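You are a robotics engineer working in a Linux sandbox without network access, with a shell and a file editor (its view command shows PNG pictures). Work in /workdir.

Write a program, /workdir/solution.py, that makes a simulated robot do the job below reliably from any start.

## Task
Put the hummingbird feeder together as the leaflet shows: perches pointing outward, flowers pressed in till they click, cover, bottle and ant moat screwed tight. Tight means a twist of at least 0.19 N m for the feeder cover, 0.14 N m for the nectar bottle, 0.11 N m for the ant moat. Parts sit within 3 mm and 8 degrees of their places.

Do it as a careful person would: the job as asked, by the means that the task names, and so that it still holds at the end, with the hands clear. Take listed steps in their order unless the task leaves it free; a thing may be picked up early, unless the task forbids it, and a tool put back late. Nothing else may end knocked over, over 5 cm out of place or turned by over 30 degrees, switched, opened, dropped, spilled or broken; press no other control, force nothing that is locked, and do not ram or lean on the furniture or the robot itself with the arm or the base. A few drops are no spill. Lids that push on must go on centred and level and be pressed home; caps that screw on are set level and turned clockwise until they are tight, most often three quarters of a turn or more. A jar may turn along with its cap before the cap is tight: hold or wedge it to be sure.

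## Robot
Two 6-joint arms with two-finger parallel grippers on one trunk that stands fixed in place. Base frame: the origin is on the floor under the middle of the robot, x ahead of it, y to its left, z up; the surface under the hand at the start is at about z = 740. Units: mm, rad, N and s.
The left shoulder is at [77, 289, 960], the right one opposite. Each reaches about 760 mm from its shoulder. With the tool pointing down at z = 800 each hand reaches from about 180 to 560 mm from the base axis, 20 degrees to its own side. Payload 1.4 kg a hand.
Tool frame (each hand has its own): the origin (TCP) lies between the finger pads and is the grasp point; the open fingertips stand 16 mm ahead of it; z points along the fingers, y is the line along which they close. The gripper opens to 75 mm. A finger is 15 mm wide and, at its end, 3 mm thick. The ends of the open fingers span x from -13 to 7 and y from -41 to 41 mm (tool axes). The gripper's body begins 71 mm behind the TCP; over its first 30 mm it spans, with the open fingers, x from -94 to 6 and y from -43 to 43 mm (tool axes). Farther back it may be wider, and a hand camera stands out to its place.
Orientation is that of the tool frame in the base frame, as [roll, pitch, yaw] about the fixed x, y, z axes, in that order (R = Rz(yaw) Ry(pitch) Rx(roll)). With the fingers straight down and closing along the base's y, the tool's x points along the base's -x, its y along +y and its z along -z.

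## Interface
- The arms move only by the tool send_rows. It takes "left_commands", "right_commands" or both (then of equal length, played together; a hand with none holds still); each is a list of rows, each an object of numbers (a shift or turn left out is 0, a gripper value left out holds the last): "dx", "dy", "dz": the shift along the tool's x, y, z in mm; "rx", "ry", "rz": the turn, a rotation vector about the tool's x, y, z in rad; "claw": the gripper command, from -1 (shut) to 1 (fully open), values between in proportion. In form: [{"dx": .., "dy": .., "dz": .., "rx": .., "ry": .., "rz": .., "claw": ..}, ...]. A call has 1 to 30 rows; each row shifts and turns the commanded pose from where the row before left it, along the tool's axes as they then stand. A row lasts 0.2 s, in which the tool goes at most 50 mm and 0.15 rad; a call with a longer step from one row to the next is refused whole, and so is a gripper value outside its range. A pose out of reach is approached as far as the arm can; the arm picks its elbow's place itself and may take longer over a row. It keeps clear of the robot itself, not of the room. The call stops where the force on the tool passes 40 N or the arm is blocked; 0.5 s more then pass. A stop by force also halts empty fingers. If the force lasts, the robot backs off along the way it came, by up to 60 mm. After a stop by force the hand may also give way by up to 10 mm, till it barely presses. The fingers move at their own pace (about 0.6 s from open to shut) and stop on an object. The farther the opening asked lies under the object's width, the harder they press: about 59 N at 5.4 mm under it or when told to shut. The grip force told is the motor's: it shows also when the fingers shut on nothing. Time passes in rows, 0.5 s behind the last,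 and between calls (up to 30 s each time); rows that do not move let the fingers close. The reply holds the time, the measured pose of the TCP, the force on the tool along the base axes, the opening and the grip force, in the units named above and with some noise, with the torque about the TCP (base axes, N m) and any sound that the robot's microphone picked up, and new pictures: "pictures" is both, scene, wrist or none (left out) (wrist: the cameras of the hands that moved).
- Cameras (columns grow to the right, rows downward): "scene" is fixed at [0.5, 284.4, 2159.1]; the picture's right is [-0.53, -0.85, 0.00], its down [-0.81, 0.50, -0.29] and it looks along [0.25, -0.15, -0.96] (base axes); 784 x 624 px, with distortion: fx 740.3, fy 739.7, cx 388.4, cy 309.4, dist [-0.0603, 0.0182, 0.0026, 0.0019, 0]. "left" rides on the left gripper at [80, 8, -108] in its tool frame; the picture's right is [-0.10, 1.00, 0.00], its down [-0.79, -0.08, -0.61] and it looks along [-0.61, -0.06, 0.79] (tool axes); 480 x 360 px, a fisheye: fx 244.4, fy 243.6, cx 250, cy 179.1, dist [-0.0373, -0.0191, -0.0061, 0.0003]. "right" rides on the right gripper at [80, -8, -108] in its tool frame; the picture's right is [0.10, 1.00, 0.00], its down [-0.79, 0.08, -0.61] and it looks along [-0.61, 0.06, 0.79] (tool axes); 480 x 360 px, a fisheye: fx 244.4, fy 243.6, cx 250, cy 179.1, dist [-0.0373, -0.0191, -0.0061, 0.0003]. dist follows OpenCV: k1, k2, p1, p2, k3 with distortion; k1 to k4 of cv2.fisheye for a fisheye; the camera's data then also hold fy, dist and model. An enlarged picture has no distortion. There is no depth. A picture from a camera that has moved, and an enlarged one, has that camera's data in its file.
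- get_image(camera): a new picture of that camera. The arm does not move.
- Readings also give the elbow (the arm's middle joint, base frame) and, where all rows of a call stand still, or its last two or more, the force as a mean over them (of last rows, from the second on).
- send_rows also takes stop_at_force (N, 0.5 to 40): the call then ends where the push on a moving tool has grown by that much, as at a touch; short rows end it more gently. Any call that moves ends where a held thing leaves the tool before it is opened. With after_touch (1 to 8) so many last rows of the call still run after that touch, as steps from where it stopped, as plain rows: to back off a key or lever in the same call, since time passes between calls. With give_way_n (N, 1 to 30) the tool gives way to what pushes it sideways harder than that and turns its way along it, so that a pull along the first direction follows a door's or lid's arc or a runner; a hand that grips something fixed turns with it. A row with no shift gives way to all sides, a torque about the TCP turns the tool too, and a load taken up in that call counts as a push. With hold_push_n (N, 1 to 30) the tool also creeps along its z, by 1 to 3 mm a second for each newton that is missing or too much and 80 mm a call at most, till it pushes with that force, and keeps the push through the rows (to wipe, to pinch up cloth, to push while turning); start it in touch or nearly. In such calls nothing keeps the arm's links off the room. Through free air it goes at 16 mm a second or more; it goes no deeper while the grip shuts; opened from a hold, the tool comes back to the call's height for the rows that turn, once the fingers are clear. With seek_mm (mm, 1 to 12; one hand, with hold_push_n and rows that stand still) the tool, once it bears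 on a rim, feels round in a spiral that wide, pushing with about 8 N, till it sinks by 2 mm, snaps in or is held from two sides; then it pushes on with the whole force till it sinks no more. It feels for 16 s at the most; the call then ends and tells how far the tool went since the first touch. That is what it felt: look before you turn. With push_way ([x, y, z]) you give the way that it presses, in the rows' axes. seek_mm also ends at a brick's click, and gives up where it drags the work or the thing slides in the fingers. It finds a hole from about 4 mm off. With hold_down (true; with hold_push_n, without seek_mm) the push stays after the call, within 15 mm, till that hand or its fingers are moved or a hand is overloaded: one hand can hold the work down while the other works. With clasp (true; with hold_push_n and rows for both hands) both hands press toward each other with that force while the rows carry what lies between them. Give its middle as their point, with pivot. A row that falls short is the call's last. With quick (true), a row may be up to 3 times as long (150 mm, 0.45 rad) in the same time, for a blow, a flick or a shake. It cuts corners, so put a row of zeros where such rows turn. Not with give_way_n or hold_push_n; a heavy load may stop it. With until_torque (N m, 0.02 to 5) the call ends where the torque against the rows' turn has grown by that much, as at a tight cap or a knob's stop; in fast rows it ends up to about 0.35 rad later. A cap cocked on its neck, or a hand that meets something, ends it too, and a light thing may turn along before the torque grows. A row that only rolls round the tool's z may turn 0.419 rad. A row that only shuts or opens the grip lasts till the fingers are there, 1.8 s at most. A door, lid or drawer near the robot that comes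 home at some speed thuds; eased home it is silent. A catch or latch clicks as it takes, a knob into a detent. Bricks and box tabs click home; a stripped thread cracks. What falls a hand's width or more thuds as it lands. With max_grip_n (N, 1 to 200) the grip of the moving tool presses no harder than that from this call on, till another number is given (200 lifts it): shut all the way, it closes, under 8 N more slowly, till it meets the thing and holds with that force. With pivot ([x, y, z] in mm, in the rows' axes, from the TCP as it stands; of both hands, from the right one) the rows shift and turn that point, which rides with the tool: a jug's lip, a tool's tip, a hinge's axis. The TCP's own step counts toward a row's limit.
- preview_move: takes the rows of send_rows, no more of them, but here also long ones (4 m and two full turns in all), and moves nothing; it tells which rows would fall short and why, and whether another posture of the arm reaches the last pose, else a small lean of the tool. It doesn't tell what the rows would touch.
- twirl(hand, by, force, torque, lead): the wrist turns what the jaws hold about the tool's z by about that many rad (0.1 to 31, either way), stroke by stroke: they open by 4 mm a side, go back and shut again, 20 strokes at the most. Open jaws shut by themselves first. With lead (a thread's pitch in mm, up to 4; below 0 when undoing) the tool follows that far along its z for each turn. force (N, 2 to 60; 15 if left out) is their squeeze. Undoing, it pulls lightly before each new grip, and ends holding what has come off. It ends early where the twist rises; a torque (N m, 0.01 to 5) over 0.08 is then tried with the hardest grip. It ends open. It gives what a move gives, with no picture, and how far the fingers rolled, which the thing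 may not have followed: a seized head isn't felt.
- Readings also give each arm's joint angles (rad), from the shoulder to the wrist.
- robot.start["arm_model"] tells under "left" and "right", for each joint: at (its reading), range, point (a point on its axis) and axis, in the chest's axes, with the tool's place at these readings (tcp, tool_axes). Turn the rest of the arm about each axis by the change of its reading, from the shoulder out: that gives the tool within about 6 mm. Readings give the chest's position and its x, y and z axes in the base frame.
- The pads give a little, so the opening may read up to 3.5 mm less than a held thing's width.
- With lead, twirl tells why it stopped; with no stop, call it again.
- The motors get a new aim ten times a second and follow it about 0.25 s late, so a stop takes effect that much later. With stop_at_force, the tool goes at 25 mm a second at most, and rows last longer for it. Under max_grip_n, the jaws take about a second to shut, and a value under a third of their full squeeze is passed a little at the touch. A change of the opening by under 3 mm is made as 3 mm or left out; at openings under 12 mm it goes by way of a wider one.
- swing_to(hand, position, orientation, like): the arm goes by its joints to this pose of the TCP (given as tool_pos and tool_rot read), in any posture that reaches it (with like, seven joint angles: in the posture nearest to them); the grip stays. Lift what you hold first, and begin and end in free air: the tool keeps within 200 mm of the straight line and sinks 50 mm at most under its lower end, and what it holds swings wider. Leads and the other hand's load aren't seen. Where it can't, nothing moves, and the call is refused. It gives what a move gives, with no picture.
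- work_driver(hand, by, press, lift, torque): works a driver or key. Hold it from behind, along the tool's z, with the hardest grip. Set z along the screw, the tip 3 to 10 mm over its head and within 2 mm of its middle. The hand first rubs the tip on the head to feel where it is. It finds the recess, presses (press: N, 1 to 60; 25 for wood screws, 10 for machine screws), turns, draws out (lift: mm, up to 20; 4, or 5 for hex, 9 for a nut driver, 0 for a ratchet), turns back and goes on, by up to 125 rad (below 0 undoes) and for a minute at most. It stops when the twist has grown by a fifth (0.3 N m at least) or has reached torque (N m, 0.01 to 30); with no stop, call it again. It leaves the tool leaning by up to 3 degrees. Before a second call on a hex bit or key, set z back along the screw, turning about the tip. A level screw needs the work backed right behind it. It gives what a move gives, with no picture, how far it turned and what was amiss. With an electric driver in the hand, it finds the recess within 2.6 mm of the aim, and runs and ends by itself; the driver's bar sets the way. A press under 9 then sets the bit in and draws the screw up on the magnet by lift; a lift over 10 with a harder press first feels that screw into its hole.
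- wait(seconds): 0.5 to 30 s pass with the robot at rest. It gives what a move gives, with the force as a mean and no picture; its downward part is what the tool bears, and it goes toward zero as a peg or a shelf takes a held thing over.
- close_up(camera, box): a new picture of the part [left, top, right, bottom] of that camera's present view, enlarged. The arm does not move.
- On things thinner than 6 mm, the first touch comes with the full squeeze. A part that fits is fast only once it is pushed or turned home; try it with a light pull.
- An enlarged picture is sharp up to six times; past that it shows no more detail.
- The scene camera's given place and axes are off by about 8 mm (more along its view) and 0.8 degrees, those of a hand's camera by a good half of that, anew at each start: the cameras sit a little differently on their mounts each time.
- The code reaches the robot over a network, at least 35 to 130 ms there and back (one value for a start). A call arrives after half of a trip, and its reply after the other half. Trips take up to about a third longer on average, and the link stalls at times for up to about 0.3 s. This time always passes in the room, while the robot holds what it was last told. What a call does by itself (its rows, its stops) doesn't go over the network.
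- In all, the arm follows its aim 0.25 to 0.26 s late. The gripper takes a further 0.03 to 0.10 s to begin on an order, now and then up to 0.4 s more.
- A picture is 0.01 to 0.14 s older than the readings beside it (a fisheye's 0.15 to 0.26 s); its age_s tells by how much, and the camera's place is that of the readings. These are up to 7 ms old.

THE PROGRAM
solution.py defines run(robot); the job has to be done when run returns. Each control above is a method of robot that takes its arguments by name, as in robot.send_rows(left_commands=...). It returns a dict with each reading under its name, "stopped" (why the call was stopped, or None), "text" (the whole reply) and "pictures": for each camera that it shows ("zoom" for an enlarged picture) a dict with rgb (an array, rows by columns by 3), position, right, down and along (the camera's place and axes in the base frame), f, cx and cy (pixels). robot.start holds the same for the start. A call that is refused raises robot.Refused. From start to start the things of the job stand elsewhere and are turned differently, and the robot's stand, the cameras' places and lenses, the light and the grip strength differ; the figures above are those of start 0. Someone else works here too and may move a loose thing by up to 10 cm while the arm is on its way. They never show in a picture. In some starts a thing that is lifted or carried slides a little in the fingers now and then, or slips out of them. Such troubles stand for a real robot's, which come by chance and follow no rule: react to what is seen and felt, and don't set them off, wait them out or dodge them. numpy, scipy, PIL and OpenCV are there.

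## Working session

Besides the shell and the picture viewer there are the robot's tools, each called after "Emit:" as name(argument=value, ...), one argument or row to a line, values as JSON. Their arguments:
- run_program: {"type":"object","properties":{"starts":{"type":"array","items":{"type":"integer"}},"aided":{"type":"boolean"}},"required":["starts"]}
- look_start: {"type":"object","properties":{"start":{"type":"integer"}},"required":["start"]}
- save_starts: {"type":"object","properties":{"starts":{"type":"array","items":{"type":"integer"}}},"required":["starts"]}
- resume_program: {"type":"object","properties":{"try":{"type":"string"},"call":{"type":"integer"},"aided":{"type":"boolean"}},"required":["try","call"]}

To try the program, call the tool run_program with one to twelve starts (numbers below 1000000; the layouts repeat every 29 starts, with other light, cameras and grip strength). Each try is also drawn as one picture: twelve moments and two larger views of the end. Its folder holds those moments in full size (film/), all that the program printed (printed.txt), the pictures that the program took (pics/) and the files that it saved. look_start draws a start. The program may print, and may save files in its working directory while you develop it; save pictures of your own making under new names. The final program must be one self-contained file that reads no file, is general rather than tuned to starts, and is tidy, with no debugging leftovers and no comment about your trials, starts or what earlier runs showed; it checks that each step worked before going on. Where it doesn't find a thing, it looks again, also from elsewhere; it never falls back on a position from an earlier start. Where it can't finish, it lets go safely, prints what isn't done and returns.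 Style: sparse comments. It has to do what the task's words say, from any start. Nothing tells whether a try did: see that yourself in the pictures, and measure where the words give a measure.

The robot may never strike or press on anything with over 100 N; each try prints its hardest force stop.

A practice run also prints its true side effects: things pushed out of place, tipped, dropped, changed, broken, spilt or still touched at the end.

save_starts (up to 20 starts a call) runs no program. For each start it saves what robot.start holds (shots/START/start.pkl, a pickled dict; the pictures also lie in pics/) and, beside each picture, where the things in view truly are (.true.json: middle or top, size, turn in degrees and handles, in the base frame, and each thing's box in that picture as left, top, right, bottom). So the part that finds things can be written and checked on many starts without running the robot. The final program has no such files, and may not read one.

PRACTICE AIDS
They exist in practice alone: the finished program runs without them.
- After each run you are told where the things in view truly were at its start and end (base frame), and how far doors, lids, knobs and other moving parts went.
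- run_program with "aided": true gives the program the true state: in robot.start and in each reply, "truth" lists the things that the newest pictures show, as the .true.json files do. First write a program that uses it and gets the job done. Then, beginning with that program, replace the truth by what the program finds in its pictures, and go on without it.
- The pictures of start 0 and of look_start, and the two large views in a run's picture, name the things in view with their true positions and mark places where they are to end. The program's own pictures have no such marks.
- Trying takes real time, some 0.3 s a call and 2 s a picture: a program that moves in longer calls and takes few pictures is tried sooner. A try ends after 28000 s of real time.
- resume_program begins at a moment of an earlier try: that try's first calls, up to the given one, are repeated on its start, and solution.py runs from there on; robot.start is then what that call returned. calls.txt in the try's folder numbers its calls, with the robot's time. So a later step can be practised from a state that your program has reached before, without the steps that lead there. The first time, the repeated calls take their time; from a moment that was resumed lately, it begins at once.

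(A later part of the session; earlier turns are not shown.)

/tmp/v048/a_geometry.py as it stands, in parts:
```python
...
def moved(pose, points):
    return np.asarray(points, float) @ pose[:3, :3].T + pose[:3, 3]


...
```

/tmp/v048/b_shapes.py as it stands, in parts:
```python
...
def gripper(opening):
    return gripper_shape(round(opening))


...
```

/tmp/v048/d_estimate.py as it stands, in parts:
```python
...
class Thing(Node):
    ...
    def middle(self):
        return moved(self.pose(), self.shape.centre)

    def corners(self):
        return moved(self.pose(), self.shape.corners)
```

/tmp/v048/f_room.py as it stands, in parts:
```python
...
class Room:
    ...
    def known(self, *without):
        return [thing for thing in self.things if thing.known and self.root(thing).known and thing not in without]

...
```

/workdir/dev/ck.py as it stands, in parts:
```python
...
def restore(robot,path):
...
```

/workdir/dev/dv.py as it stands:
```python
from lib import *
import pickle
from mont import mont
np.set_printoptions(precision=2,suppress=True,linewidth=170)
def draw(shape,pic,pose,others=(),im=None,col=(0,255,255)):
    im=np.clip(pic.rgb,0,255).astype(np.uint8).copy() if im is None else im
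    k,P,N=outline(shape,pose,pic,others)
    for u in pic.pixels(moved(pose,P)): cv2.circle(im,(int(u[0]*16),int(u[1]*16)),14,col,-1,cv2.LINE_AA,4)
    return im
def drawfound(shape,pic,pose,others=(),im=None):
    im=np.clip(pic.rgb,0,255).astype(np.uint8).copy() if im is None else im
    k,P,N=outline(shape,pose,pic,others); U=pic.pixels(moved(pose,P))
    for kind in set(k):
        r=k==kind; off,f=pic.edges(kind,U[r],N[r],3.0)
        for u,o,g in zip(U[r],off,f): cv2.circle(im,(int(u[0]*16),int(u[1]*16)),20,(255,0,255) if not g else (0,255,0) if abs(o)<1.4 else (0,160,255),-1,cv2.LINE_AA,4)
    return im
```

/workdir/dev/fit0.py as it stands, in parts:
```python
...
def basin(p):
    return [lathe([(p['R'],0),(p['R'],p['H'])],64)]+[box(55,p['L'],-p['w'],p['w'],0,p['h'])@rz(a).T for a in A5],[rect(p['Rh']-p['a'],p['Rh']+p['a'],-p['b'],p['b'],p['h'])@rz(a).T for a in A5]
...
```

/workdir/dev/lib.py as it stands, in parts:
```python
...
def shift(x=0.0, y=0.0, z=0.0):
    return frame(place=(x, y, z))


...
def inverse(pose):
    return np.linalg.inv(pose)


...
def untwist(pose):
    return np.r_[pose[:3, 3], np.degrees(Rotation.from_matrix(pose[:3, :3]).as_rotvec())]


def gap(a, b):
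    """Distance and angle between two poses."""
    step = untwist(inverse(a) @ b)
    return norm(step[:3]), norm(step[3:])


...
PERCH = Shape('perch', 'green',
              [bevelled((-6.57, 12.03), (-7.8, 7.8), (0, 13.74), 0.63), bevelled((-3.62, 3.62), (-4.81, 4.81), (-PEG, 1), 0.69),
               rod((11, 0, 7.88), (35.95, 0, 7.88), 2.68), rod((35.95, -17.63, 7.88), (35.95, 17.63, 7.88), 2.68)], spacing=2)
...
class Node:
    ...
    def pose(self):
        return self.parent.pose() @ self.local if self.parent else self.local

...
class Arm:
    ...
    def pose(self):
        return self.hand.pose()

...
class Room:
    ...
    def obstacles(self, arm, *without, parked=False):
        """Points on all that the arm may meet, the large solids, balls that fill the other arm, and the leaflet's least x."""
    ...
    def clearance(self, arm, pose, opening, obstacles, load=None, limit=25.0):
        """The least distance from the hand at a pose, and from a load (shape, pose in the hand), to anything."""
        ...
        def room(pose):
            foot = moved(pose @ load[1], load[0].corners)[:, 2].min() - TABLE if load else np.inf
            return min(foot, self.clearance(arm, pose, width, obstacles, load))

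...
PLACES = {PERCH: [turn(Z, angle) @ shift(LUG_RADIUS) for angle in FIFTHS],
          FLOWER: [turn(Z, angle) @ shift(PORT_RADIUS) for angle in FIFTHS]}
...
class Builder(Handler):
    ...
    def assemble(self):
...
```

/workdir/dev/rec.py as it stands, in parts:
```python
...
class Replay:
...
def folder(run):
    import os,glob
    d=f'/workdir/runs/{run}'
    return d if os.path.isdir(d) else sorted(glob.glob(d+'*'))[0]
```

```bash
cd /workdir/dev; ./seg 048_start16 330 440 170 | grep -v "^ *look .* basin" | head -90; OMP_NUM_THREADS=1 python calls.py 048_start16 p 420 348 355 362 370 380 388 404 427
```

```text
 refind 330 [ 0.92 210.69 -0.68]
 stroke 330 67.5 False Mz 0.24 height 20.6 [ 436.8 -120.75] 
 plan 330 perch [('left', 'main', 37, 10, ([ 362., -141., 776.]))]
 look 333 left perch True [ 7.3 0. 0.98 68.07] [431.9 572. 745.3] 27.3
 look 335 left perch True [ 2.01 0. 0.98 70.49] [431.9 571.8 745.4] 27.2
 aimed 338 [ 0.04 -0.33 0.28 0.1 -0.11 0.16]
 gripped 339 perch 15.2 15.6 0.1 [-5.7, -7.2, 2.9]
 look 341 left perch True [ 0.1 0. 0.91 35.08] [433.1 572.7 766.7] 26.8
 plan 341 perch [('left', 'main', 37, 11, ([ 361., -141., 776.]))]
 look 345 left perch True [ 4.8 10. 0.61 6.08] [ 337.9 -145. 765.5] 6.3
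 over 346 [10.93 -4.53 -8.78 1.41 -6.13 0.53]
 over 348 [-1.28 2.63 6.02 0.41 1.04 0.02]
 over 350 [-1.24 -0.49 1.41 -0.19 0.4 -0.47]
 over 352 [-0.6 -0.44 -2.21 -0.23 0.03 -0.51]
 over 354 [-0.24 2.44 -0.03 0.3 -0.13 -0.02]
 over 356 [ 1.53 -1.75 -0.68 -0.29 -0.2 -0.11]
 over 358 [-0.62 -1.8 -2.33 -0.31 -0.18 -0.28]
 over 360 [-0.39 4.65 -0.77 0.33 0.04 -0.25]
 over 362 [-0.06 -2.48 -1.37 -0.19 0.13 -0.17]
 over 364 [ 0.18 -0.34 2.21 -0.18 0.09 0.1 ]
 down 365 22.2 24.4 [-0.2, 0.9, 3.4] 
 down 366 20.9 21.1 [-3.2, 0.4, 10.4] 
 pushed 367 5.9 
SETBACK 367 the perch did not go home
 plan 368 perch [('left', 'main', 17, 17, ([ 370., -142., 797.]))]
 look 370 left perch True [1.96 0. 0.59 4.41] [ 350.8 -146.4 784. ] 0.2
 over 371 [ 0.46 0.4 11.05 0.05 -0.16 -0.18]
 over 373 [ 0.54 -1.85 5.67 -0.23 0.12 -0.05]
 over 375 [-0.19 2.41 0.66 0.17 0.24 0.29]
 over 377 [-0.23 -2.66 0.64 -0.32 -0.14 -0.03]
 over 379 [-0.65 -0.2 0.86 -0.25 -0.05 0.12]
 over 381 [ 0.5 -1.32 -2.31 -0.39 0.02 -0.13]
 over 383 [-0.01 -1.09 -0.99 -0.07 0.03 0.08]
 over 385 [0.08 1.79 0.87 0.06 0.1 0. ]
 over 387 [-0.54 -0.91 -0.36 -0.15 0.08 0.06]
 down 388 22.8 24.4 [0.2, -0.1, 2.2] 
 down 389 20.7 21.1 [-0.9, -6.3, 9.6] 
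 pushed 390 5.4 
SETBACK 390 the perch did not go home
 plan 391 perch [('left', 'main', 17, 17, ([ 371., -142., 798.]))]
 look 393 left perch True [2.25 0. 0.58 3.8 ] [ 351.8 -146.2 787.2] 0.1
 over 394 [-0.6 0.39 14.6 0.06 0.01 -0.27]
 over 396 [ 0.47 -1.86 4.32 -0.52 -0.08 -1.18]
 over 398 [ 0.37 -1.83 -2.02 -0.39 -0.04 0.13]
 over 400 [-0.8 2. 3.92 0.44 0.22 -0. ]
 over 402 [ 0.06 0.6 2.35 -0.05 -0.01 -0.27]
 over 404 [ 0.14 0.68 0.79 0.28 0.05 -0.08]
 down 405 22.4 24.4 [-1.0, 1.5, 1.7] 
 down 406 20.4 21.1 [-2.6, -0.2, 10.0] 
 pushed 407 5.1 
SETBACK 407 the perch did not go home
 plan 408 perch [('left', 'main', 17, 17, ([ 371., -142., 798.]))]
 look 410 left perch True [0.31 0. 0.65 9.92] [ 350.7 -146.5 786. ] 0.3
 over 411 [ 0.01 -0.04 13.42 0.16 -0.23 0.33]
 over 413 [ 2.76 -2.93 2.28 -0.17 -0.14 0.47]
 over 415 [-0.29 1.32 3.57 0.35 0.07 0.09]
 over 417 [-1.39 0.32 0.47 0.12 0.2 0.05]
 over 419 [-0.45 -0.01 0.14 -0.33 -0.01 0.28]
 down 420 23.0 24.4 [-0.3, 0.6, 2.0] 
 down 421 20.1 21.1 [-5.2, 6.2, 8.5] 
 pushed 422 4.7 
 look 427 left perch False [ 0.01 -91.5 ] [ 350.9 -146.2 756.2] 0.0
SETBACK 427 the perch is not where it was
 discover left perch [ 340. -161. 745.] [ 0.82 41.03 -1.09] True
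 discover left perch [ 340. -161. 745.] [ 0.82 41.31 -0.75] True
 plan 431 perch [('left', 'ends', 38, 38, ([474., 106., 774.]))]
 look 433 left perch True [ 6.67 0. 0.77 37.57] [ 341.5 -162.6 745.5] 27.1
 around basin [1.35 0. 0.77 7.75]
 look 436 left perch True [19.34 0. 0.8 39.43] [ 341.3 -162.5 745.1] 27.0
 aimed 437 [ 0.05 -0.17 -0.54 -0.19 0.22 -0.04]
 gripped 438 perch 18.1 18.6 3.2 [-3.8, 5.6, 2.1]
 look 440 left perch True [ 1.73 0. 0.82 35.82] [ 342.9 -166.3 766.4] 26.1
 plan 440 perch [('left', 'ends', 38, 40, ([473., 106., 773.]))]
```

View /workdir/pics/m.png

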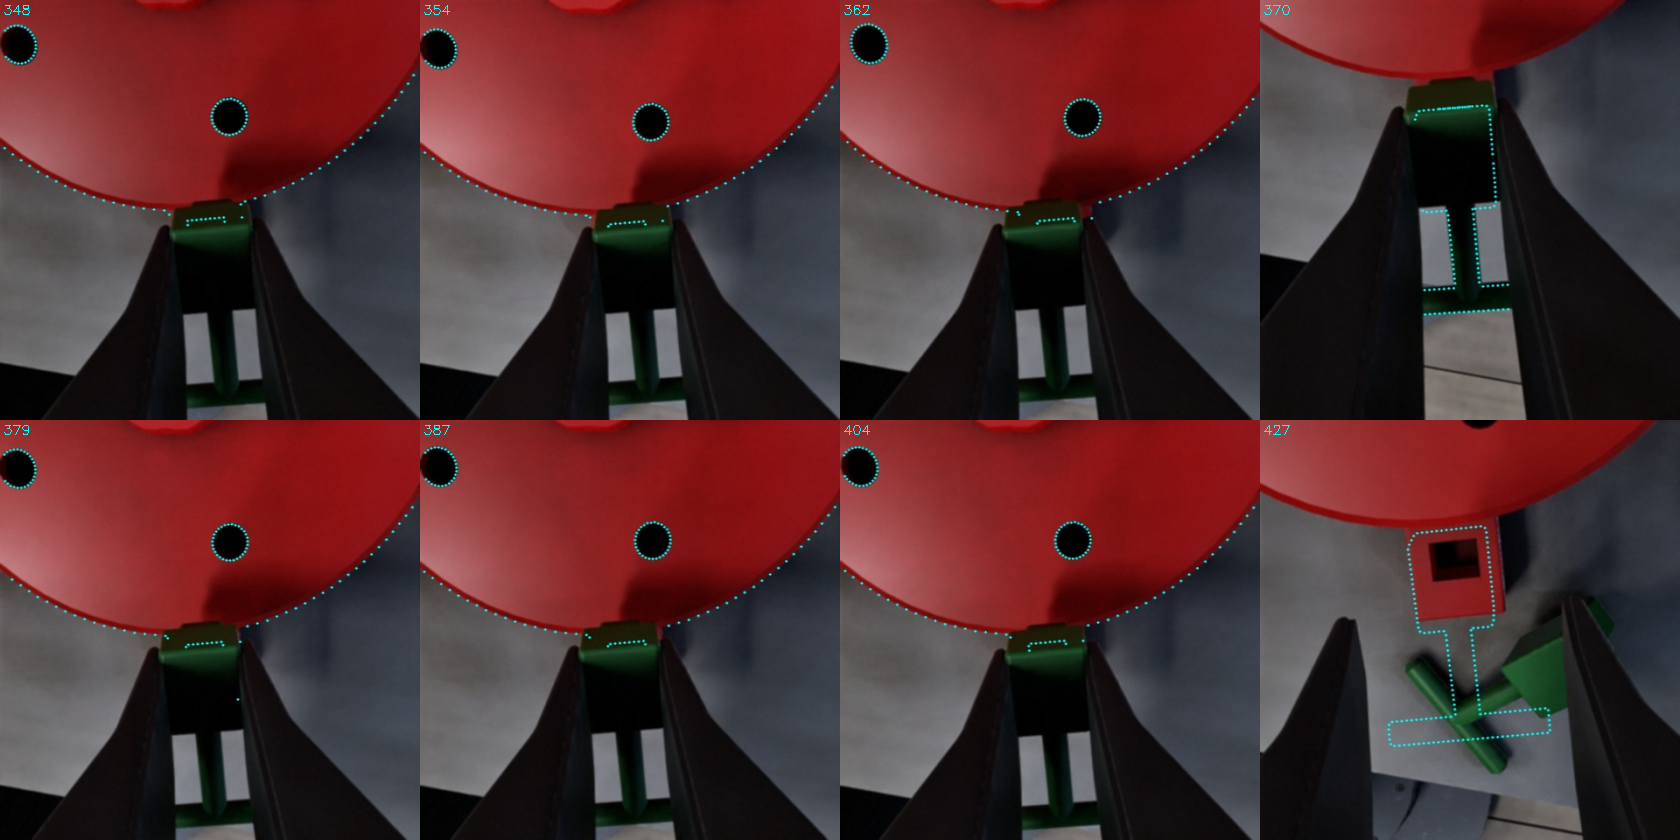

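```bash
cd /workdir/dev; ./seg 048_start1 307 545 170 | grep -E "plan|down|nudged|misjudged|look .* perch|gripped|SETB" | head -100; OMP_NUM_THREADS=1 python calls.py 048_start1 p 420 320 326 345 372 380 384 440 470
```

```text
 look 307 left perch True [ 1.94 0. 0.89 62.51] [347.8 28.7 756.5] 1.2
 plan 307 perch [('right', 'main', 17, 10, ([ 413., -116., 773.]))]
 look 310 right perch True [ 0.62 0. 0.91 68.67] [ 321. -388.6 744.4] 26.4
 look 312 right perch True [ 2.56 0. 0.92 70.71] [ 321. -388.7 744.1] 26.3
 gripped 314 perch 14.8 15.6 0.0 [-1.2, 0.5, 3.8]
 look 316 right perch True [ 0.09 0. 0.87 52.54] [ 322. -389.6 766.9] 27.6
 plan 316 perch [('right', 'main', 17, 11, ([ 413., -116., 773.]))]
 look 318 right perch True [ 0.87 0. 0.84 47.93] [ 419.4 -124.8 783.8] 0.4
 down 336 22.1 24.4 [0.1, 0.5, 5.6] 
 down 337 21.9 21.1 [-3.8, -0.6, 19.6] 
 nudged 338 22.8 
 look 340 right perch True [ 3.36 0. 0.88 54.49] [ 423.3 -126.9 778.5] 0.5
 down 346 21.9 24.4 [-0.8, -1.4, 5.4] 
 down 347 21.7 21.1 [-4.1, -0.7, 17.6] 
 nudged 348 22.6 
 look 350 right perch True [ 2.57 0. 0.91 58.7 ] [ 424.3 -127.1 777.9] 0.5
 look 353 left perch True [ 0.56 0. 0.69 10.45] [ 424. -127.1 777.8] 0.5
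 look 356 left perch True [9.59 0. 0.56 0.6 ] [ 423.7 -126.4 778. ] 0.6
 look 357 right perch True [ 2.33 0. 0.9 56.35] [ 423.7 -126.4 778. ] 0.5
 look 360 left perch True [ 5.43 0. 0.54 -1.64] [ 423.3 -126.8 779.4] 0.3
 look 364 left perch True [12.31 0. 0.53 -2.03] [ 422.7 -125.7 775.5] 0.8
 look 368 left perch True [2.7 0. 0.59 4.75] [ 422.1 -125.7 770.9] 0.3
 look 372 left perch True [ 8.74 0. 0.52 -3.72] [ 422.7 -124.7 771.2] 0.3
 look 376 left perch True [ 1.73 0. 0.51 -4.12] [ 423. -124.9 771.5] 0.4
 look 380 left perch True [ 3.29 0. 0.51 -4.9 ] [ 422.2 -125.5 771.3] 0.1
 look 384 left perch True [ 3.52 0. 0.53 -1.91] [ 423.4 -126.1 772. ] 0.2
 down 385 22.2 24.4 [0.0, 0.5, 6.6] 
 down 386 22.0 21.1 [-2.1, 3.5, 19.9] 
 nudged 387 22.9 
 look 389 right perch True [ 2.1 0. 0.87 53.04] [ 423.4 -128.2 777.2] 0.4
 look 392 left perch True [ 9.66 0. 0.5 -5.48] [ 422. -126.8 776.7] 0.3
 look 396 left perch True [ 8.91 0. 0.51 -5.08] [ 423.2 -124.5 774.6] 0.8
 look 400 left perch True [ 2.65 0. 0.49 -7.46] [ 422.4 -127.6 773. ] 0.2
 look 404 left perch True [1.77 0. 0.59 4.03] [ 424.7 -124.7 772.8] 0.2
 look 408 left perch True [3.29 0. 0.6 5.36] [ 423.3 -125.5 771.6] 0.2
 down 409 22.4 24.4 [-1.1, -0.8, 4.8] 
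 down 410 22.1 21.1 [-2.4, 0.4, 16.9] 
 nudged 411 23.2 
 look 413 right perch True [ 1.99 0. 0.9 58.51] [ 424.8 -127.3 778. ] 0.5
 look 416 left perch True [14.31 0. 0.48 -8.61] [ 423.1 -125.7 777.3] 0.4
 look 420 left perch True [ 6.16 0. 0.52 -3.97] [ 424.5 -125.8 774.2] 0.8
 look 424 left perch True [ 4.45 0. 0.49 -7.5 ] [ 422.7 -126.5 772.2] 0.1
 look 428 left perch True [ 3.65 0. 0.52 -3.33] [ 423.7 -126.2 773. ] 0.4
 look 432 left perch True [2.99 0. 0.59 4.39] [ 424.3 -126.1 772.1] 0.3
 down 433 26.5 24.4 [-2.6, 0.6, 10.1] 
 nudged 434 26.7 
 look 435 right perch True [ 0.81 0. 0.94 62.22] [ 425.9 -128.4 767.6] 1.0
 look 438 left perch True [15.9 0. 0.58 3.07] [ 424.6 -127.7 767.2] 0.9
 misjudged 438 [ 2.5 -0.68 -0.94] [ 1.6 -0.68 0. ] [-0.34 -0.05 -0.94]
 look 440 right perch True [ 0.37 0. 0.91 58.84] [ 424.2 -127.5 775.9] 0.7
 look 443 left perch True [ 1.08 0. 0.49 -4.58] [ 424.2 -127.7 775.9] 0.7
 look 447 left perch None 0 [ 424.2 -127.6 775.9] 0.7
 look 448 right perch True [ 0.84 0. 0.91 57.06] [ 424.2 -127.6 775.9] 0.6
 look 451 left perch None 0 [ 424.4 -126.5 776. ] 0.4
 look 455 left perch None 0 [ 422.4 -123.7 774. ] 0.9
 look 459 left perch None 0 [ 423.3 -123. 772.3] 0.4
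 look 463 left perch None 0 [ 424. -124.5 772.3] 0.1
 down 464 22.3 24.4 [-1.1, -2.1, 4.7] 
 down 465 22.0 21.1 [-2.9, 2.0, 18.4] 
 nudged 466 22.9 
 look 468 right perch True [ 1.99 0. 0.91 59.33] [ 425. -127.1 778.8] 0.7
 look 471 left perch None 0 [ 423.8 -126.5 778.7] 0.3
 look 475 left perch None 0 [ 422.5 -125.6 774.3] 1.1
 look 479 left perch None 0 [ 422.9 -125.8 770.9] 0.3
 look 483 left perch None 0 [ 422.7 -126. 772.3] 0.3
 down 484 26.7 24.4 [-3.2, 0.4, 9.7] 
 nudged 485 27.1 
 look 486 right perch True [ 0.99 0. 0.91 59.26] [ 425. -128.9 768.3] 1.4
 look 489 left perch None 0 [ 425. -128.9 768.2] 1.2
 misjudged 489 [ 3.53 -1.4 -0.04] [ 3.44 -0.11 0. ] [-0.32 -0.05 -0.95]
 look 491 right perch True [ 0.37 0. 0.92 57.59] [ 424.9 -128.7 775.7] 0.9
 look 494 left perch None 0 [ 424.9 -128.7 775.7] 0.9
 look 498 left perch None 0 [ 422.9 -122.8 774.1] 0.9
 look 502 left perch None 0 [ 423.5 -123.9 772.3] 0.7
 look 506 left perch None 0 [ 424.3 -124.3 772.2] 0.3
 down 507 22.9 24.4 [-2.1, -3.1, 5.3] 
 down 508 22.7 21.1 [-6.7, -0.6, 21.4] 
 nudged 509 23.6 
 look 510 right perch True [ 1.01 0. 0.9 57.05] [ 425.5 -126.9 764.7] 0.8
 look 513 left perch None 0 [ 425.6 -126.9 764.7] 0.9
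 misjudged 513 [ 2.44 0.4 -3.44] [ 2.75 -0.82 0. ] [-0.32 -0.05 -0.94]
 look 515 right perch True [ 2.55 0. 0.91 58.55] [ 425.9 -126.5 777.6] 0.5
 look 518 left perch None 0 [ 425.9 -126.5 777.6] 0.3
 look 522 left perch None 0 [ 420.4 -122.5 775.2] 0.9
 look 526 left perch None 0 [ 420.6 -123.5 772.3] 0.2
 look 530 left perch None 0 [ 422.5 -123. 771.7] 0.0
 look 534 left perch None 0 [ 421.3 -122.8 771.6] 0.1
 down 535 26.4 24.4 [-1.0, -2.5, 4.0] 
 nudged 536 23.8 
 down 537 23.2 21.1 [-6.2, 0.1, 23.5] 
 nudged 538 24.3 
 look 539 right perch True [ 1.83 0. 0.9 54.49] [ 425.1 -126. 765.7] 1.8
 look 542 left perch None 0 [ 425.1 -126.1 765.7] 1.9
 misjudged 542 [ 1.54 0.44 -2.75] [4.47 0.44 0. ] [-0.3 -0.05 -0.95]
SETBACK 543 the perch did not go in
 plan 545 perch [('right', 'main', 17, 11, ([ 444., -246., 767.])), ('right', 'main', 27, 0, ([ 413., -114., 773.]))]
```

View /workdir/pics/m.png

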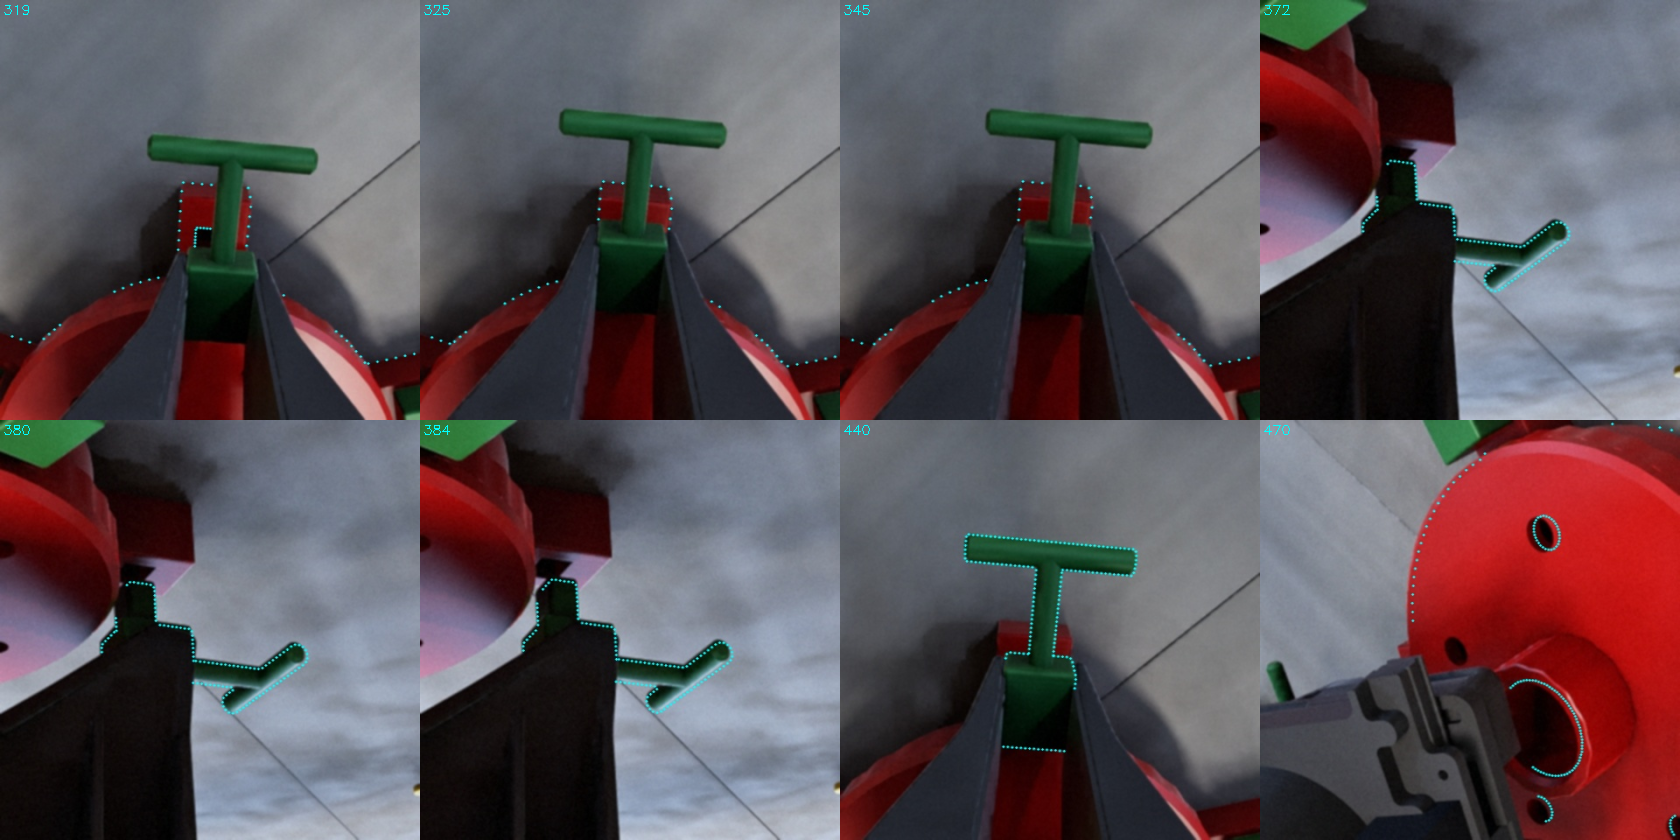

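```bash
cd /workdir/dev; cat t34.py; cat ck.py; cat t30.py | head -30
```

```text
from exp import *
import sys,re
run=sys.argv[1]; name=sys.argv[2]; a,b=int(sys.argv[3]),int(sys.argv[4])
L=load(folder(run)+'/rec.pkl'); log=open(folder(run)+'/log.txt').read().split('\n')
last={}
overs={int(l.split()[1]):l for l in log if l.strip().startswith('over')}
downs={int(l.split()[1]):l for l in log if l.strip().startswith('down')}
prev=None
for n in range(b):
    r=L[n][2]
    if 'truth' in r and r['truth']:
        for t in r['truth']: last[t['name']]=t
    if L[n][0]=='close_up': 
        last[L[n][1]['camera']]=dec(r)['pictures']['zoom'] if n>a-30 else None
    if n>=a and n+1 in downs and n in overs:
        m=[t for k,t in last.items() if name in k][0]; base=[t for k,t in last.items() if ('nectar' if name=='moat' else 'cover') in k][0]
        d=np.array(m['centre'])-base['centre']
        s=''
        for cam in ('left','right'):
            v=np.array(m['centre'])-last[cam]['position']; u=unit(v[:2]); s+=' %s az %.0f el %.0f along %.1f across %.1f'%(cam[0],np.degrees(np.arctan2(u[1],u[0])),np.degrees(np.arcsin(-unit(v)[2])),d[:2]@u,np.cross(np.r_[u,0],np.r_[d[:2],0])[2])
        print(n,d.round(1),'tilt',m.get('tilt'),s,downs[n+1].split()[2])
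print(m)
import pickle
def save(job,name=None):
    import lib
    class P(pickle.Pickler):
        def persistent_id(s,o):
            if o is job.robot: return 'robot'
            if o is job.planner.grips: return 'grips'
            if isinstance(o,lib.Shape): return o.name.upper()
    n=job.robot.n
    P(open(f'ck_{n}.pkl','wb')).dump(job); print('CHECKPOINT',n,name)
def restore(robot,path):
    import lib
    class U(pickle.Unpickler):
        def persistent_load(s,k): return robot if k=='robot' else None if k=='planner' else lib.all_grips() if k=='grips' else getattr(lib,k)
    job=U(open(path,'rb')).load()
    if job.planner is None:
        job.planner=lib.Planner(job.room)
        for t in job.room.things: t.failures=0
        for arm in job.room.arms: arm.sounds=''
    job.room.__dict__.setdefault('hints',[])
    if robot is not None: robot.n=int(path.split('_')[-1][:-4]); open('offset','w').write(str(robot.n))
    return job
from exp import *
import lib,sys,time,glob,collections
def cks(run): return sorted(int(p.split('_')[-1][:-4]) for p in glob.glob(folder(run)+'/ck_*.pkl'))
def why(job,t):
    P=job.planner; room=job.room
    print(t.shape.name,t.middle().round(1),'tilt',tilt(t.pose()).round(),'foot',t.corners()[:,2].min().round(1))
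    for label,holds in (('usual',[(a,g) for a in room.arms for g in P.grips[t.shape]]),('pinch',[h for a in room.arms for h in P.pinches(a,t)] if t.shape in HANDLES else [])):
        ob={a:room.obstacles(a,t,parked=True) for a in room.arms}; n=collections.Counter(); good=[]; cl=[]
        for arm,grip in holds:
            tools=t.pose()@grip.poses
            for tool,s in zip(tools,P.strain(arm,tools,grip.opening)[0]):
                n['all']+=1
                if np.isfinite(s):
                    n['strain']+=1
                    if min(arm.solve(shift(z=25) @ tool)[1], arm.solve(tool @ shift(z=-45))[1])>=1.5: n['lift']+=1
                    cl.append(room.clearance(arm,tool,grip.opening,ob[arm]))
                    if np.isfinite(P.crowding(arm,tool,grip.opening,ob[arm])): n['free']+=1; good.append((grip.kind,round(180-tilt(tool))))
        print('  ',label,len(holds),dict(n),np.sort(cl)[::-1][:4].round(1),good[:6])
    print('   spots',len(P.spots(t)))
if __name__=='__main__':
  for run in sys.argv[1:]:
    job=ck.restore(None,folder(run)+f'/ck_{cks(run)[-1]}.pkl'); room=job.room
    for t in job.unfitted()[:1]: why(job,t)
```

```bash
cd /workdir/dev; cat > rp.py <<'E'
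from exp import *
import lib,sys,io,contextlib,glob
def cks(run): return sorted(int(p.split('_')[-1][:-4]) for p in glob.glob(folder(run)+'/ck_*.pkl'))
class Stop(BaseException): pass
def replay(run,n,quiet=True):
    r=Replay(folder(run)+'/rec.pkl'); c=max(k for k in cks(run) if k<=n); r.log=r.log[:n+1]
    job=ck.restore(r,folder(run)+f'/ck_{c}.pkl'); save=ck.save; ck.save=lambda *a:None
    try:
        with contextlib.redirect_stdout(io.StringIO()) if quiet else contextlib.nullcontext(): job.assemble()
    except EOFError as e: print('at',r.n,e)
    ck.save=save
    return job
E
cat > t47.py <<'E'
from rp import *
run,n=sys.argv[1],int(sys.argv[2])
job=replay(run,n); room=job.room; arm=[a for a in room.arms if a.load][0]; t=arm.load
seat=min(PLACES[PERCH],key=lambda p:gap(room.basin.pose()@p,t.pose())[0]); S=room.basin.pose()@seat
print('over',untwist(inverse(S)@t.pose()),'hand in perch',inverse(t.local)[:3,3],inverse(t.local)[:3,2],'planned',arm.hold.poses[0][:3,3],arm.hold.poses[0][:3,2],arm.hold.cost)
ob=room.obstacles(arm,t)
for h in (22,20,18,15.25):
    tool=S@shift(z=h)@inverse(t.local); print(h,[round(room.clearance(arm,tool,w,ob),1) for w in (15.6,31)], 'planned',[round(room.clearance(arm,S@shift(z=h)@arm.hold.poses[0],w,ob),1) for w in (15.6,31)])
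E
OMP_NUM_THREADS=1 python t47.py 048_start1 337 | sed 's/np.float64//g';  OMP_NUM_THREADS=1 python t47.py 048_start1 386 | sed 's/np.float64//g'; OMP_NUM_THREADS=1 python t47.py 048_start22 385 | sed 's/np.float64//g'; ./seg 048_start22 370 393 | grep -E "down|nudg|push"
```

```text
at 338 diverged at 338: send_rows
over [ 1.81 -0.76 20.14 -0.27 -0.81 -0.33] hand in perch [ 2.51  0.01 18.02] [ 0.2  -0.   -0.98] planned [ 2.07  0.   18.09] [ 0.17 -0.   -0.98] 0.0
22 [(0.7), (0.9)] planned [(0.6), (0.9)]
20 [(-0.4), (1.0)] planned [(-0.5), (1.0)]
18 [(-0.5), (0.7)] planned [(-0.5), (0.6)]
15.25 [(-1.5), (0.4)] planned [(-1.5), (0.3)]
at 387 diverged at 387: send_rows
over [ 2.34 -1.49 20.24 -0.19 -1.03 -0.2 ] hand in perch [ 2.48  0.04 17.92] [ 0.22 -0.   -0.98] planned [ 2.07  0.   18.09] [ 0.17 -0.   -0.98] 0.0
22 [(0.7), (1.1)] planned [(0.7), (1.0)]
20 [(-0.5), (1.1)] planned [(-0.4), (1.1)]
18 [(-0.7), (0.6)] planned [(-0.6), (0.7)]
15.25 [(-1.5), (0.2)] planned [(-1.4), (0.3)]
at 386 diverged at 386: send_rows
over [-0.18 -0.21 30.5   0.17 -0.06  0.05] hand in perch [-0.29 -0.   20.22] [ 0.16  0.01 -0.99] planned [-1.32  0.   20.03] [ 0.17  0.   -0.98] 0.12
22 [(5.8), (6.8)] planned [(5.0), (5.8)]
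20 [(5.5), (6.5)] planned [(4.7), (5.5)]
18 [(5.2), (6.2)] planned [(4.4), (5.2)]
15.25 [(3.7), (5.6)] planned [(3.7), (4.8)]
 down 386 23.2 24.4 [-0.9, 0.6, 2.1] 
 down 387 14.9 21.1 [1.2, -0.1, 4.9] 
 pushed 388 -0.8 
```

```bash
cd /workdir/dev; ./seg 048_start24 49 100 170; python calls.py 048_start24 76 87 | cut -c1-200; ./seg 048_start24 748 768 170;  python calls.py 048_start24 750 757 | cut -c1-200; OMP_NUM_THREADS=1 python calls.py 048_start24 p 420 77 79 84 90 751 754 758 762
```

```text
CHECKPOINT 49 None
site [338.91 -42.12] [524.71 -5.8 ]
 plan 49 perch [('right', 'main', 7, 7, ([ 464., -323., 768.]))]
 look 52 right perch True [ 6.16 0. 0.97 80.52] [351.7 -14.7 745.8] 28.0
 look 54 right perch True [ 7.02 0. 0.94 74.46] [351.2 -14.8 745.5] 28.0
 aimed 55 [ 0.45 -0.09 -1.3 -0.32 -0.13 -0.22]
 gripped 56 perch 15.1 15.6 0.0 [3.7, 3.9, 3.0]
 look 58 right perch True [ 1.04 0. 0.86 49.99] [351.7 -13.9 765.8] 27.1
 plan 58 perch [('right', 'main', 8, 8, ([ 463., -326., 767.]))]
 look 60 right perch True [ 0.79 0. 0.93 61.32] [ 454.8 -322.9 767.5] 27.3
 look 65 right perch True [ 1.22 0. 0.96 78.7 ] [ 456.9 -322.5 745.1] 30.2
 plan 65 flower [('right', 'main', 1, 0, ([ 487., -222., 770.]))]
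 look 67 right flower True [ 0.9 0. 1. 85.9] [283.3 -40.4 750.4] 0.4
 look 69 right flower True [ 6.04 0. 1. 87.53] [283.1 -40.5 750.1] 0.4
 look 71 right flower True [ 4.55 0. 1. 78.73] [283.3 -40.5 750.1] 0.4
 look 73 right flower True [ 2.4 0. 1. 80.71] [283.3 -40.5 750.1] 0.3
 aimed 73 [ 0.19 -0.5 1.56 -0.15 -0.11 -0.69]
 gripped 74 flower 13.1 13.6 0.5 [2.9, 2.2, 2.4]
 gripped 75 flower 12.4 13.6 0.5 [3.0, 3.3, 2.9]
 look 77 right flower True [ 0.65 0. 0.99 63.45] [282.6 -40.9 772.4] 0.3
 plan 77 flower [('right', 'main', 0, 0, ([ 486., -225., 771.]))]
 look 79 right flower True [ 0.95 0. 0.97 62.65] [ 492.2 -221.7 773.6] 0.6
SETBACK 81 the right hand met something
site [338.83 -52.02] [524.59 -7.41]
 plan 82 flower [('right', 'main', 0, 1, ([ 486., -221., 771.]))]
 look 84 right flower True [ 2.33 0. 0.97 63.03] [ 485. -222.5 772.4] 0.8
SETBACK 86 the right hand met something
site [338.83 -52.02] [524.59 -7.41]
 plan 87 flower [('right', 'main', 1, 1, ([ 487., -175., 771.]))]
 look 90 right flower True [ 3.51 0. 0.98 63.87] [ 488.5 -172.8 775.3] 0.5
 look 96 right flower True [ 0.35 0. 0.97 81.4 ] [ 487.5 -172. 749.9] 0.2
 plan 96 basin [('right', 'main', 10, 10, ([ 330., -132., 762.]))]
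 look 98 right basin True [ 3.95 0. 1. 103.03] [530. -5.7 753.3] 0.1
 look 100 right basin True [ 6.74 0. 1. 79.89] [530. -5.8 753.3] 0.1
76 send_ r 5 [  0.9  -0.  -25.1   0.    0.    0. ]  > [278.1 -41.2 795.7] F [ 0.2  0.  -2.4] M [0.04 0.03 0.  ] w 12.4 51.9  
77 close_up right
78 send_ r 21 [ -66.6 -234.7   -6.    -0.6   -1.1  -97.5]  > [ 494.3 -223.8  793.9] F [-6.6 -1.   1.4] M [-0.05 -0.06 -0.02] w 12.4 52.0  
79 close_up right
80 send_ r 8 [ 0.3  4.8 19.3 -0.8 -0.  -0.5]  > [ 485.2 -222.9  780.6] F [-4.5  0.5 12.1] M [ 0.   -0.03 -0.05] w 12.4 52.0  
81 send_ r 8 [-0.3 -3.6  5.2  0.3 -0.1 -0.3]  > [ 488.4 -223.6  779.7] F [-4.7 -0.4 16.8] M [ 0.15 -0.05 -0.03] w 12.4 51.9  
82 send_ r 6 [ -0.5   1.  -30.1  -0.    0.    0. ]  > [ 489.  -223.6  795. ] F [-0.2  0.4 -2.8] M [ 0.   -0.05 -0.03] w 12.4 52.0  
83 send_ r 30 [  2.5  62.4   2.3   0.6  -0.1 160.7]  > [ 483.  -219.2  795.2] F [-0.7  0.5 -0.8] M [0.03 0.04 0.06] w 12.4 51.6  
84 close_up right
85 send_ r 8 [-0.2  1.7 18.1 -0.2 -0.7  0.7]  > [ 484.7 -217.9  783.3] F [-2.1 -1.2  6.5] M [-0.04  0.   -0.04] w 12.4 52.6  
86 send_ r 8 [-0.7 -0.4  5.6  0.  -0.4 -1.1]  > [ 484.3 -219.5  781.9] F [ 0.6 -4.  15.8] M [-0.08 -0.02 -0.05] w 12.4 52.0  
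87 send_ r 6 [  0.6  -0.8 -30.1   0.    0.    0. ]  > [ 485.8 -219.2  799.6] F [ 0.5  0.3 -2.6] M [ 0.01 -0.04 -0.03] w 12.4 52.0  
 look 748 right bottle True [ 2.26 0. 0.83 49.57] [345.5 -77.6 858.7] 0.2
 tight 748 [ -0.02 0.35 11.48 -0.03 -0.2 169.7 ]
CHECKPOINT 748 None
site [345.91 -77.53] [345.91 -77.53]
 plan 748 moat [('right', 'main', 42, 50, ([337., -76., 969.]))]
 look 752 right moat True [15.09 0. 0.8 42.75] [ 387.8 -433.1 762.6] 88.6
 look 754 right moat True [ 8.97 0. 0.76 35.65] [ 387.8 -433.2 762.4] 88.7
SETBACK 756 the right hand met something
 look 761 right moat True [ 7.88 0. 0.82 49.48] [ 387.8 -433.1 762.4] 88.5
 look 763 right moat True [ 7.17 0. 0.94 60.83] [ 387.7 -433.1 762.5] 88.6
 plan 763 moat [('right', 'main', 35, 60, ([336., -75., 967.]))]
 look 766 right moat True [13.58 0. 0.76 39.71] [ 387.6 -433.1 762.5] 88.7
 look 768 right moat True [ 1.72 2. 0.81 47.4 ] [ 388.8 -433.1 761.7] 92.3
750 send_ r 30 [-249.6   99.     5.8  -27.8   10.9  128.2]  > [ 363.8 -454.2  818.7] F [-0.3  1.1  2.3] M [-0.01  0.03  0.01] w 75.1 0.0  
751 send_ r 4 [-5.7  0.1  5.9  0.  -0.   0. ]  > [ 364.4 -453.6  810.3] F [0.8 0.7 3.5] M [0.   0.05 0.  ] w 64.1 0.0  
752 close_up right
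753 send_ r 9 [ 4.6  1.6 27.3  1.5  0.6 -0.5]  > [ 379.7 -439.7  793.1] F [-0.3 -0.5  2.5] M [-0.05  0.08  0.02] w 64.1 0.1  
754 close_up right
755 send_ r 8 [-0.8  2.5 22.9  0.5 -0.1  0.1]  > [ 389.9 -431.   777.1] F [-3.6 -2.3 12.8] M [-1.42  1.27 -0.17] w 63.5 0.1  
756 send_ r 8 [-0.4 -0.1  1.9 -0.   0.3  0.2]  > [ 389.5 -430.6  777.5] F [-4.4 -1.9 19.5] M [-1.76  1.61 -0.19] w 63.4 0.1  
757 send_ r 1 [0. 0. 0. 0. 0. 0.] {'max_grip_n': 200} > [ 388.  -427.8  780.4] F [-8.4  0.3 26.9] M [-2.41  2.22 -0.45] w 74.0 0.1  
```

View /workdir/pics/m.png

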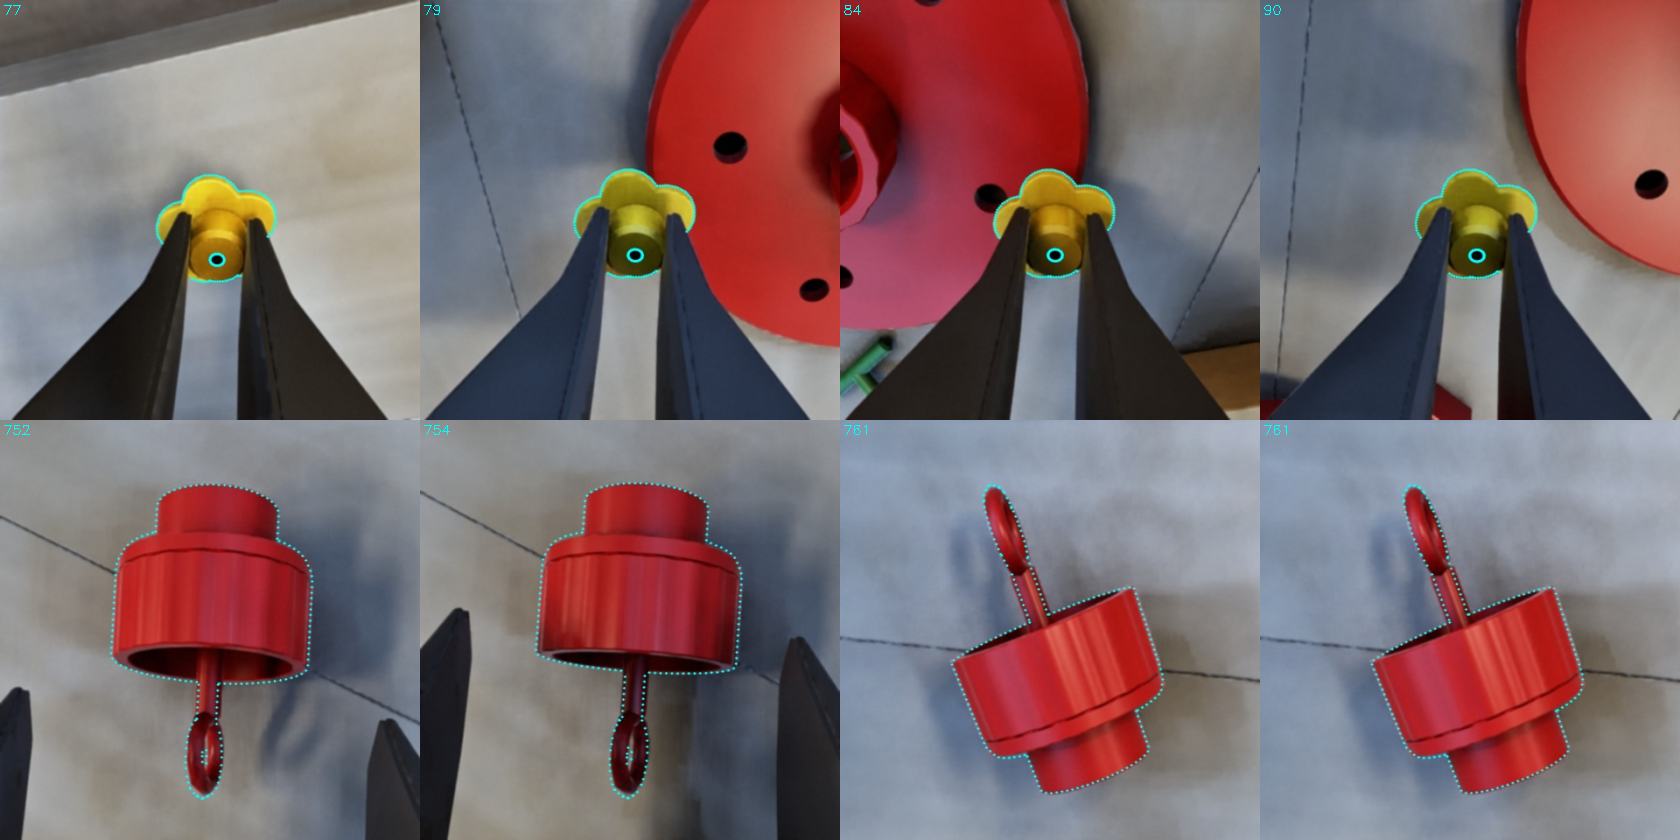

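```bash
cd /workdir/dev; cat > t48.py <<'E'
from rp import *
run,n,side=sys.argv[1],int(sys.argv[2]),sys.argv[3]
job=replay(run,n); room=job.room; arm=room.arms[side=='right']
for i,p in enumerate(gripper(arm.opening).pieces):
    c=moved(arm.pose(),p.corners); k=c[:,2].argmin(); print(i,c[k].round(1),p.corners[k].round(1))
print(arm.pose().round(2)); print([(t.shape.name,t.middle().round()) for t in room.known() if t.parent is None])
E
OMP_NUM_THREADS=1 python t48.py 048_start24 755 right; OMP_NUM_THREADS=1 python t48.py 048_start24 756 right | head -12; ./seg 048_start16 517 535; python calls.py 048_start16 522 528 | cut -c1-200; ./seg 048_start27 795 815;  python calls.py 048_start27 805 809 | cut -c1-420; python calls.py 048_start4 711 711 | cut -c1-520
```

```text
at 756 diverged at 756: send_rows
0 [ 406.1 -455.7  745.8] [-6.8 32.  16. ]
1 [ 377.9 -472.3  752.6] [-27.7  32.5 -10. ]
2 [ 332.1 -495.7  752.1] [-68.  34. -42.]
3 [ 308.5 -501.6  744.6] [-92.  32. -50.]
4 [ 380.2 -401.3  767.2] [ -6.8 -32.   16. ]
5 [ 351.7 -417.   774.4] [-27.7 -32.5 -10. ]
6 [ 304.6 -437.8  774.9] [-68. -34. -42.]
7 [ 282.7 -447.1  766.1] [-92. -32. -50.]
8 [ 306.2 -518.8  743.7] [-97.  46. -59.]
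9 [ 295.6 -516.6  794.3] [ -75.5   22.9 -100. ]
10 [ 388.5 -498.9  864.1] [  42.   22. -101.]
11 [ 348.6 -501.9  847.3] [   0.   14. -108.]
[[   0.8     0.4     0.45  391.37]
 [   0.15   -0.85    0.5  -435.55]
 [   0.59   -0.34   -0.74  772.29]
 [   0.      0.      0.      1.  ]]
[('basin', array([350., -81., 753.])), ('board', array([454., 291., 750.])), ('block', array([ 602., -302.,  755.])), ('moat', array([ 388., -433.,  762.]))]
at 757 diverged at 757: send_rows
0 [ 405.4 -454.7  746. ] [-6.8 31.5 16. ]
1 [ 377.2 -471.3  752.7] [-27.7  32.  -10. ]
2 [ 331.2 -494.4  752. ] [-68.   33.5 -42. ]
3 [ 307.7 -500.2  744.4] [-92.   31.5 -50. ]
4 [ 380.1 -401.2  767.7] [ -6.8 -31.5  16. ]
5 [ 351.5 -416.9  774.7] [-27.7 -32.  -10. ]
6 [ 304.4 -437.6  775. ] [-68.  -33.5 -42. ]
7 [ 282.4 -446.7  766.1] [-92.  -31.5 -50. ]
8 [ 305.4 -517.8  743.1] [-97.  46. -59.]
9 [ 294.9 -516.1  793.7] [ -75.5   22.9 -100. ]
10 [ 387.9 -499.5  863.7] [  42.   22. -101.]
 look 517 left flower True [ 1.58 0. 0.97 83.93] [406. -90. 775.2] 0.8
 check flower True [ 0.34 0.23 0.39 0.47 -0.6 -20.16]
CHECKPOINT 517 None
 plan 517 flower [('left', 'petals', 34, 34, ([375., 81., 760.])), ('right', 'main', 36, 10, ([ 399., -140., 796.]))]
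 look 520 left flower True [ 5.2 0. 0.99 33.58] [599.8 268. 751.5] 52.4
 around board [ 0.34 -10.3 ]
 replan 521 True -4.420413378467288 0.19999999999999996
 plan 521 flower [('left', 'rough', 17, 22, ([373., 74., 764.])), ('right', 'main', 36, 10, ([ 399., -140., 796.]))]
 look 523 left flower True [ 2.05 0. 0.98 55.04] [600. 268. 751.1] 52.2
 around board [ 5.99 0. 0.93 15.9 ]
 look 526 left flower True [ 2.53 0. 0.99 34.8 ] [600.1 267.9 750.2] 52.1
SETBACK 527 the left hand met something
 plan 528 flower [('left', 'main', 30, 30, ([453., -75., 795.]))]
 look 530 left flower True [ 1.59 0. 1. 78.52] [629.2 391.9 750.8] 0.1
 look 532 left flower True [14.4 0. 1. 77.78] [629.4 392.1 750.4] 0.1
 look 534 left flower True [ 3.27 0. 0.98 74.31] [629.5 392.1 750.2] 0.2
522 send_ l 11 [-21.7  24.9   9.   29.9  13.    7.7]  > [577.8 277.  813.5] F [ 3.8 -0.8  1.4] M [0.05 0.05 0.07] w 37.0 0.0  
523 close_up left
524 close_up left
525 send_ l 9 [-1.1 -2.1 31.5  0.7  0.4  1.2]  > [586.4 270.3 785.7] F [-1.6  1.1  1.8] M [-0.06  0.06  0.02] w 37.0 0.0  
526 close_up left
527 send_ l 8 [-1.6  2.  23.5 -0.7 -0.3  0.1]  > [585.7 270.  775.3] F [ 1.7  1.  20.2] M [0.38 0.14 0.15] w 36.6 0.0  
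528 send_ l 6 [  1.5   1.3 -40.   -0.   -0.   -0.1]  > [584.  275.6 795.9] F [10.5 -0.6 -1.2] M [-0.09 -0.09  0.02] w 37.0 0.0  
 gripped 797 bottle 55.1 55.4 0 [2.1, 1.3, 2.0]
 refind 802 [ 0.87 181.15 -0.21]
 stroke 802 217.5 False Mz 0.11 height 12.3 [ 449.73 -189.94] 
 slip 2.1
 look 805 right basin True [12.3 0. 0.91 42.5 ] [ 454.5 -194. 753.3] 0.0
 look 806 right bottle True [ 1.3 0. 0.66 20.63] [ 450. -191.5 859.1] 0.1
SETBACK 808 the right arm was stopped: out of reach
 look 811 right basin True [ 5.07 0. 1. 48.26] [ 454.6 -194.2 753.3] 0.0
 look 814 right basin True [ 1.25 0. 0.99 46.26] [ 454.6 -194.2 753.3] 0.0
 look 815 right bottle True [ 1.83 0. 0.67 21.59] [ 450. -191.6 858.9] 0.1
805 close_up right
806 close_up right
807 send_ r 8 [ 2.4  0.5  3.   0.   0.6 -1.9]  > [ 455.9 -199.   900.2] F [-5.5 -2.9 -0.6] M [ 0.07  0.07 -0.3 ] w 75.1 0.1  
808 send_ r 8 [ 0.4  0.1  0.8 -0.3  0.2 -1. ]  > [ 456.  -199.8  902.5] F [-1.   0.9 -2.3] M [ 0.01 -0.01 -0.38] w 75.1 0.0  right hand out of reach, approached as far as the arm can: row 1 (row 1: joint 6 at its end (1 is at the shoulder); short by 5.0 mm and 0.035 rad)
809 send_ r 6 [  0.7  -1.1 -40.1   0.    0.    0. ]  > [ 455.7 -200.9  943.8] F [-1.2  0.9 -1.9] M [-0.01 -0.08 -0.4 ] w 75.1 0.1  
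711 send_ r 8 [-7.2 -5.9 12.7 -1.5  0.8  0.3]  > [ 400.4 -135.1  995.3] F [-3.  -3.6 -1.3] M [ 0.06 -0.02 -0.04] w 44.3 26.4  right hand out of reach, approached as far as the arm can: row 1 (row 1: the arm would meet the other arm; short by 7.0 mm and 0.035 rad)
```

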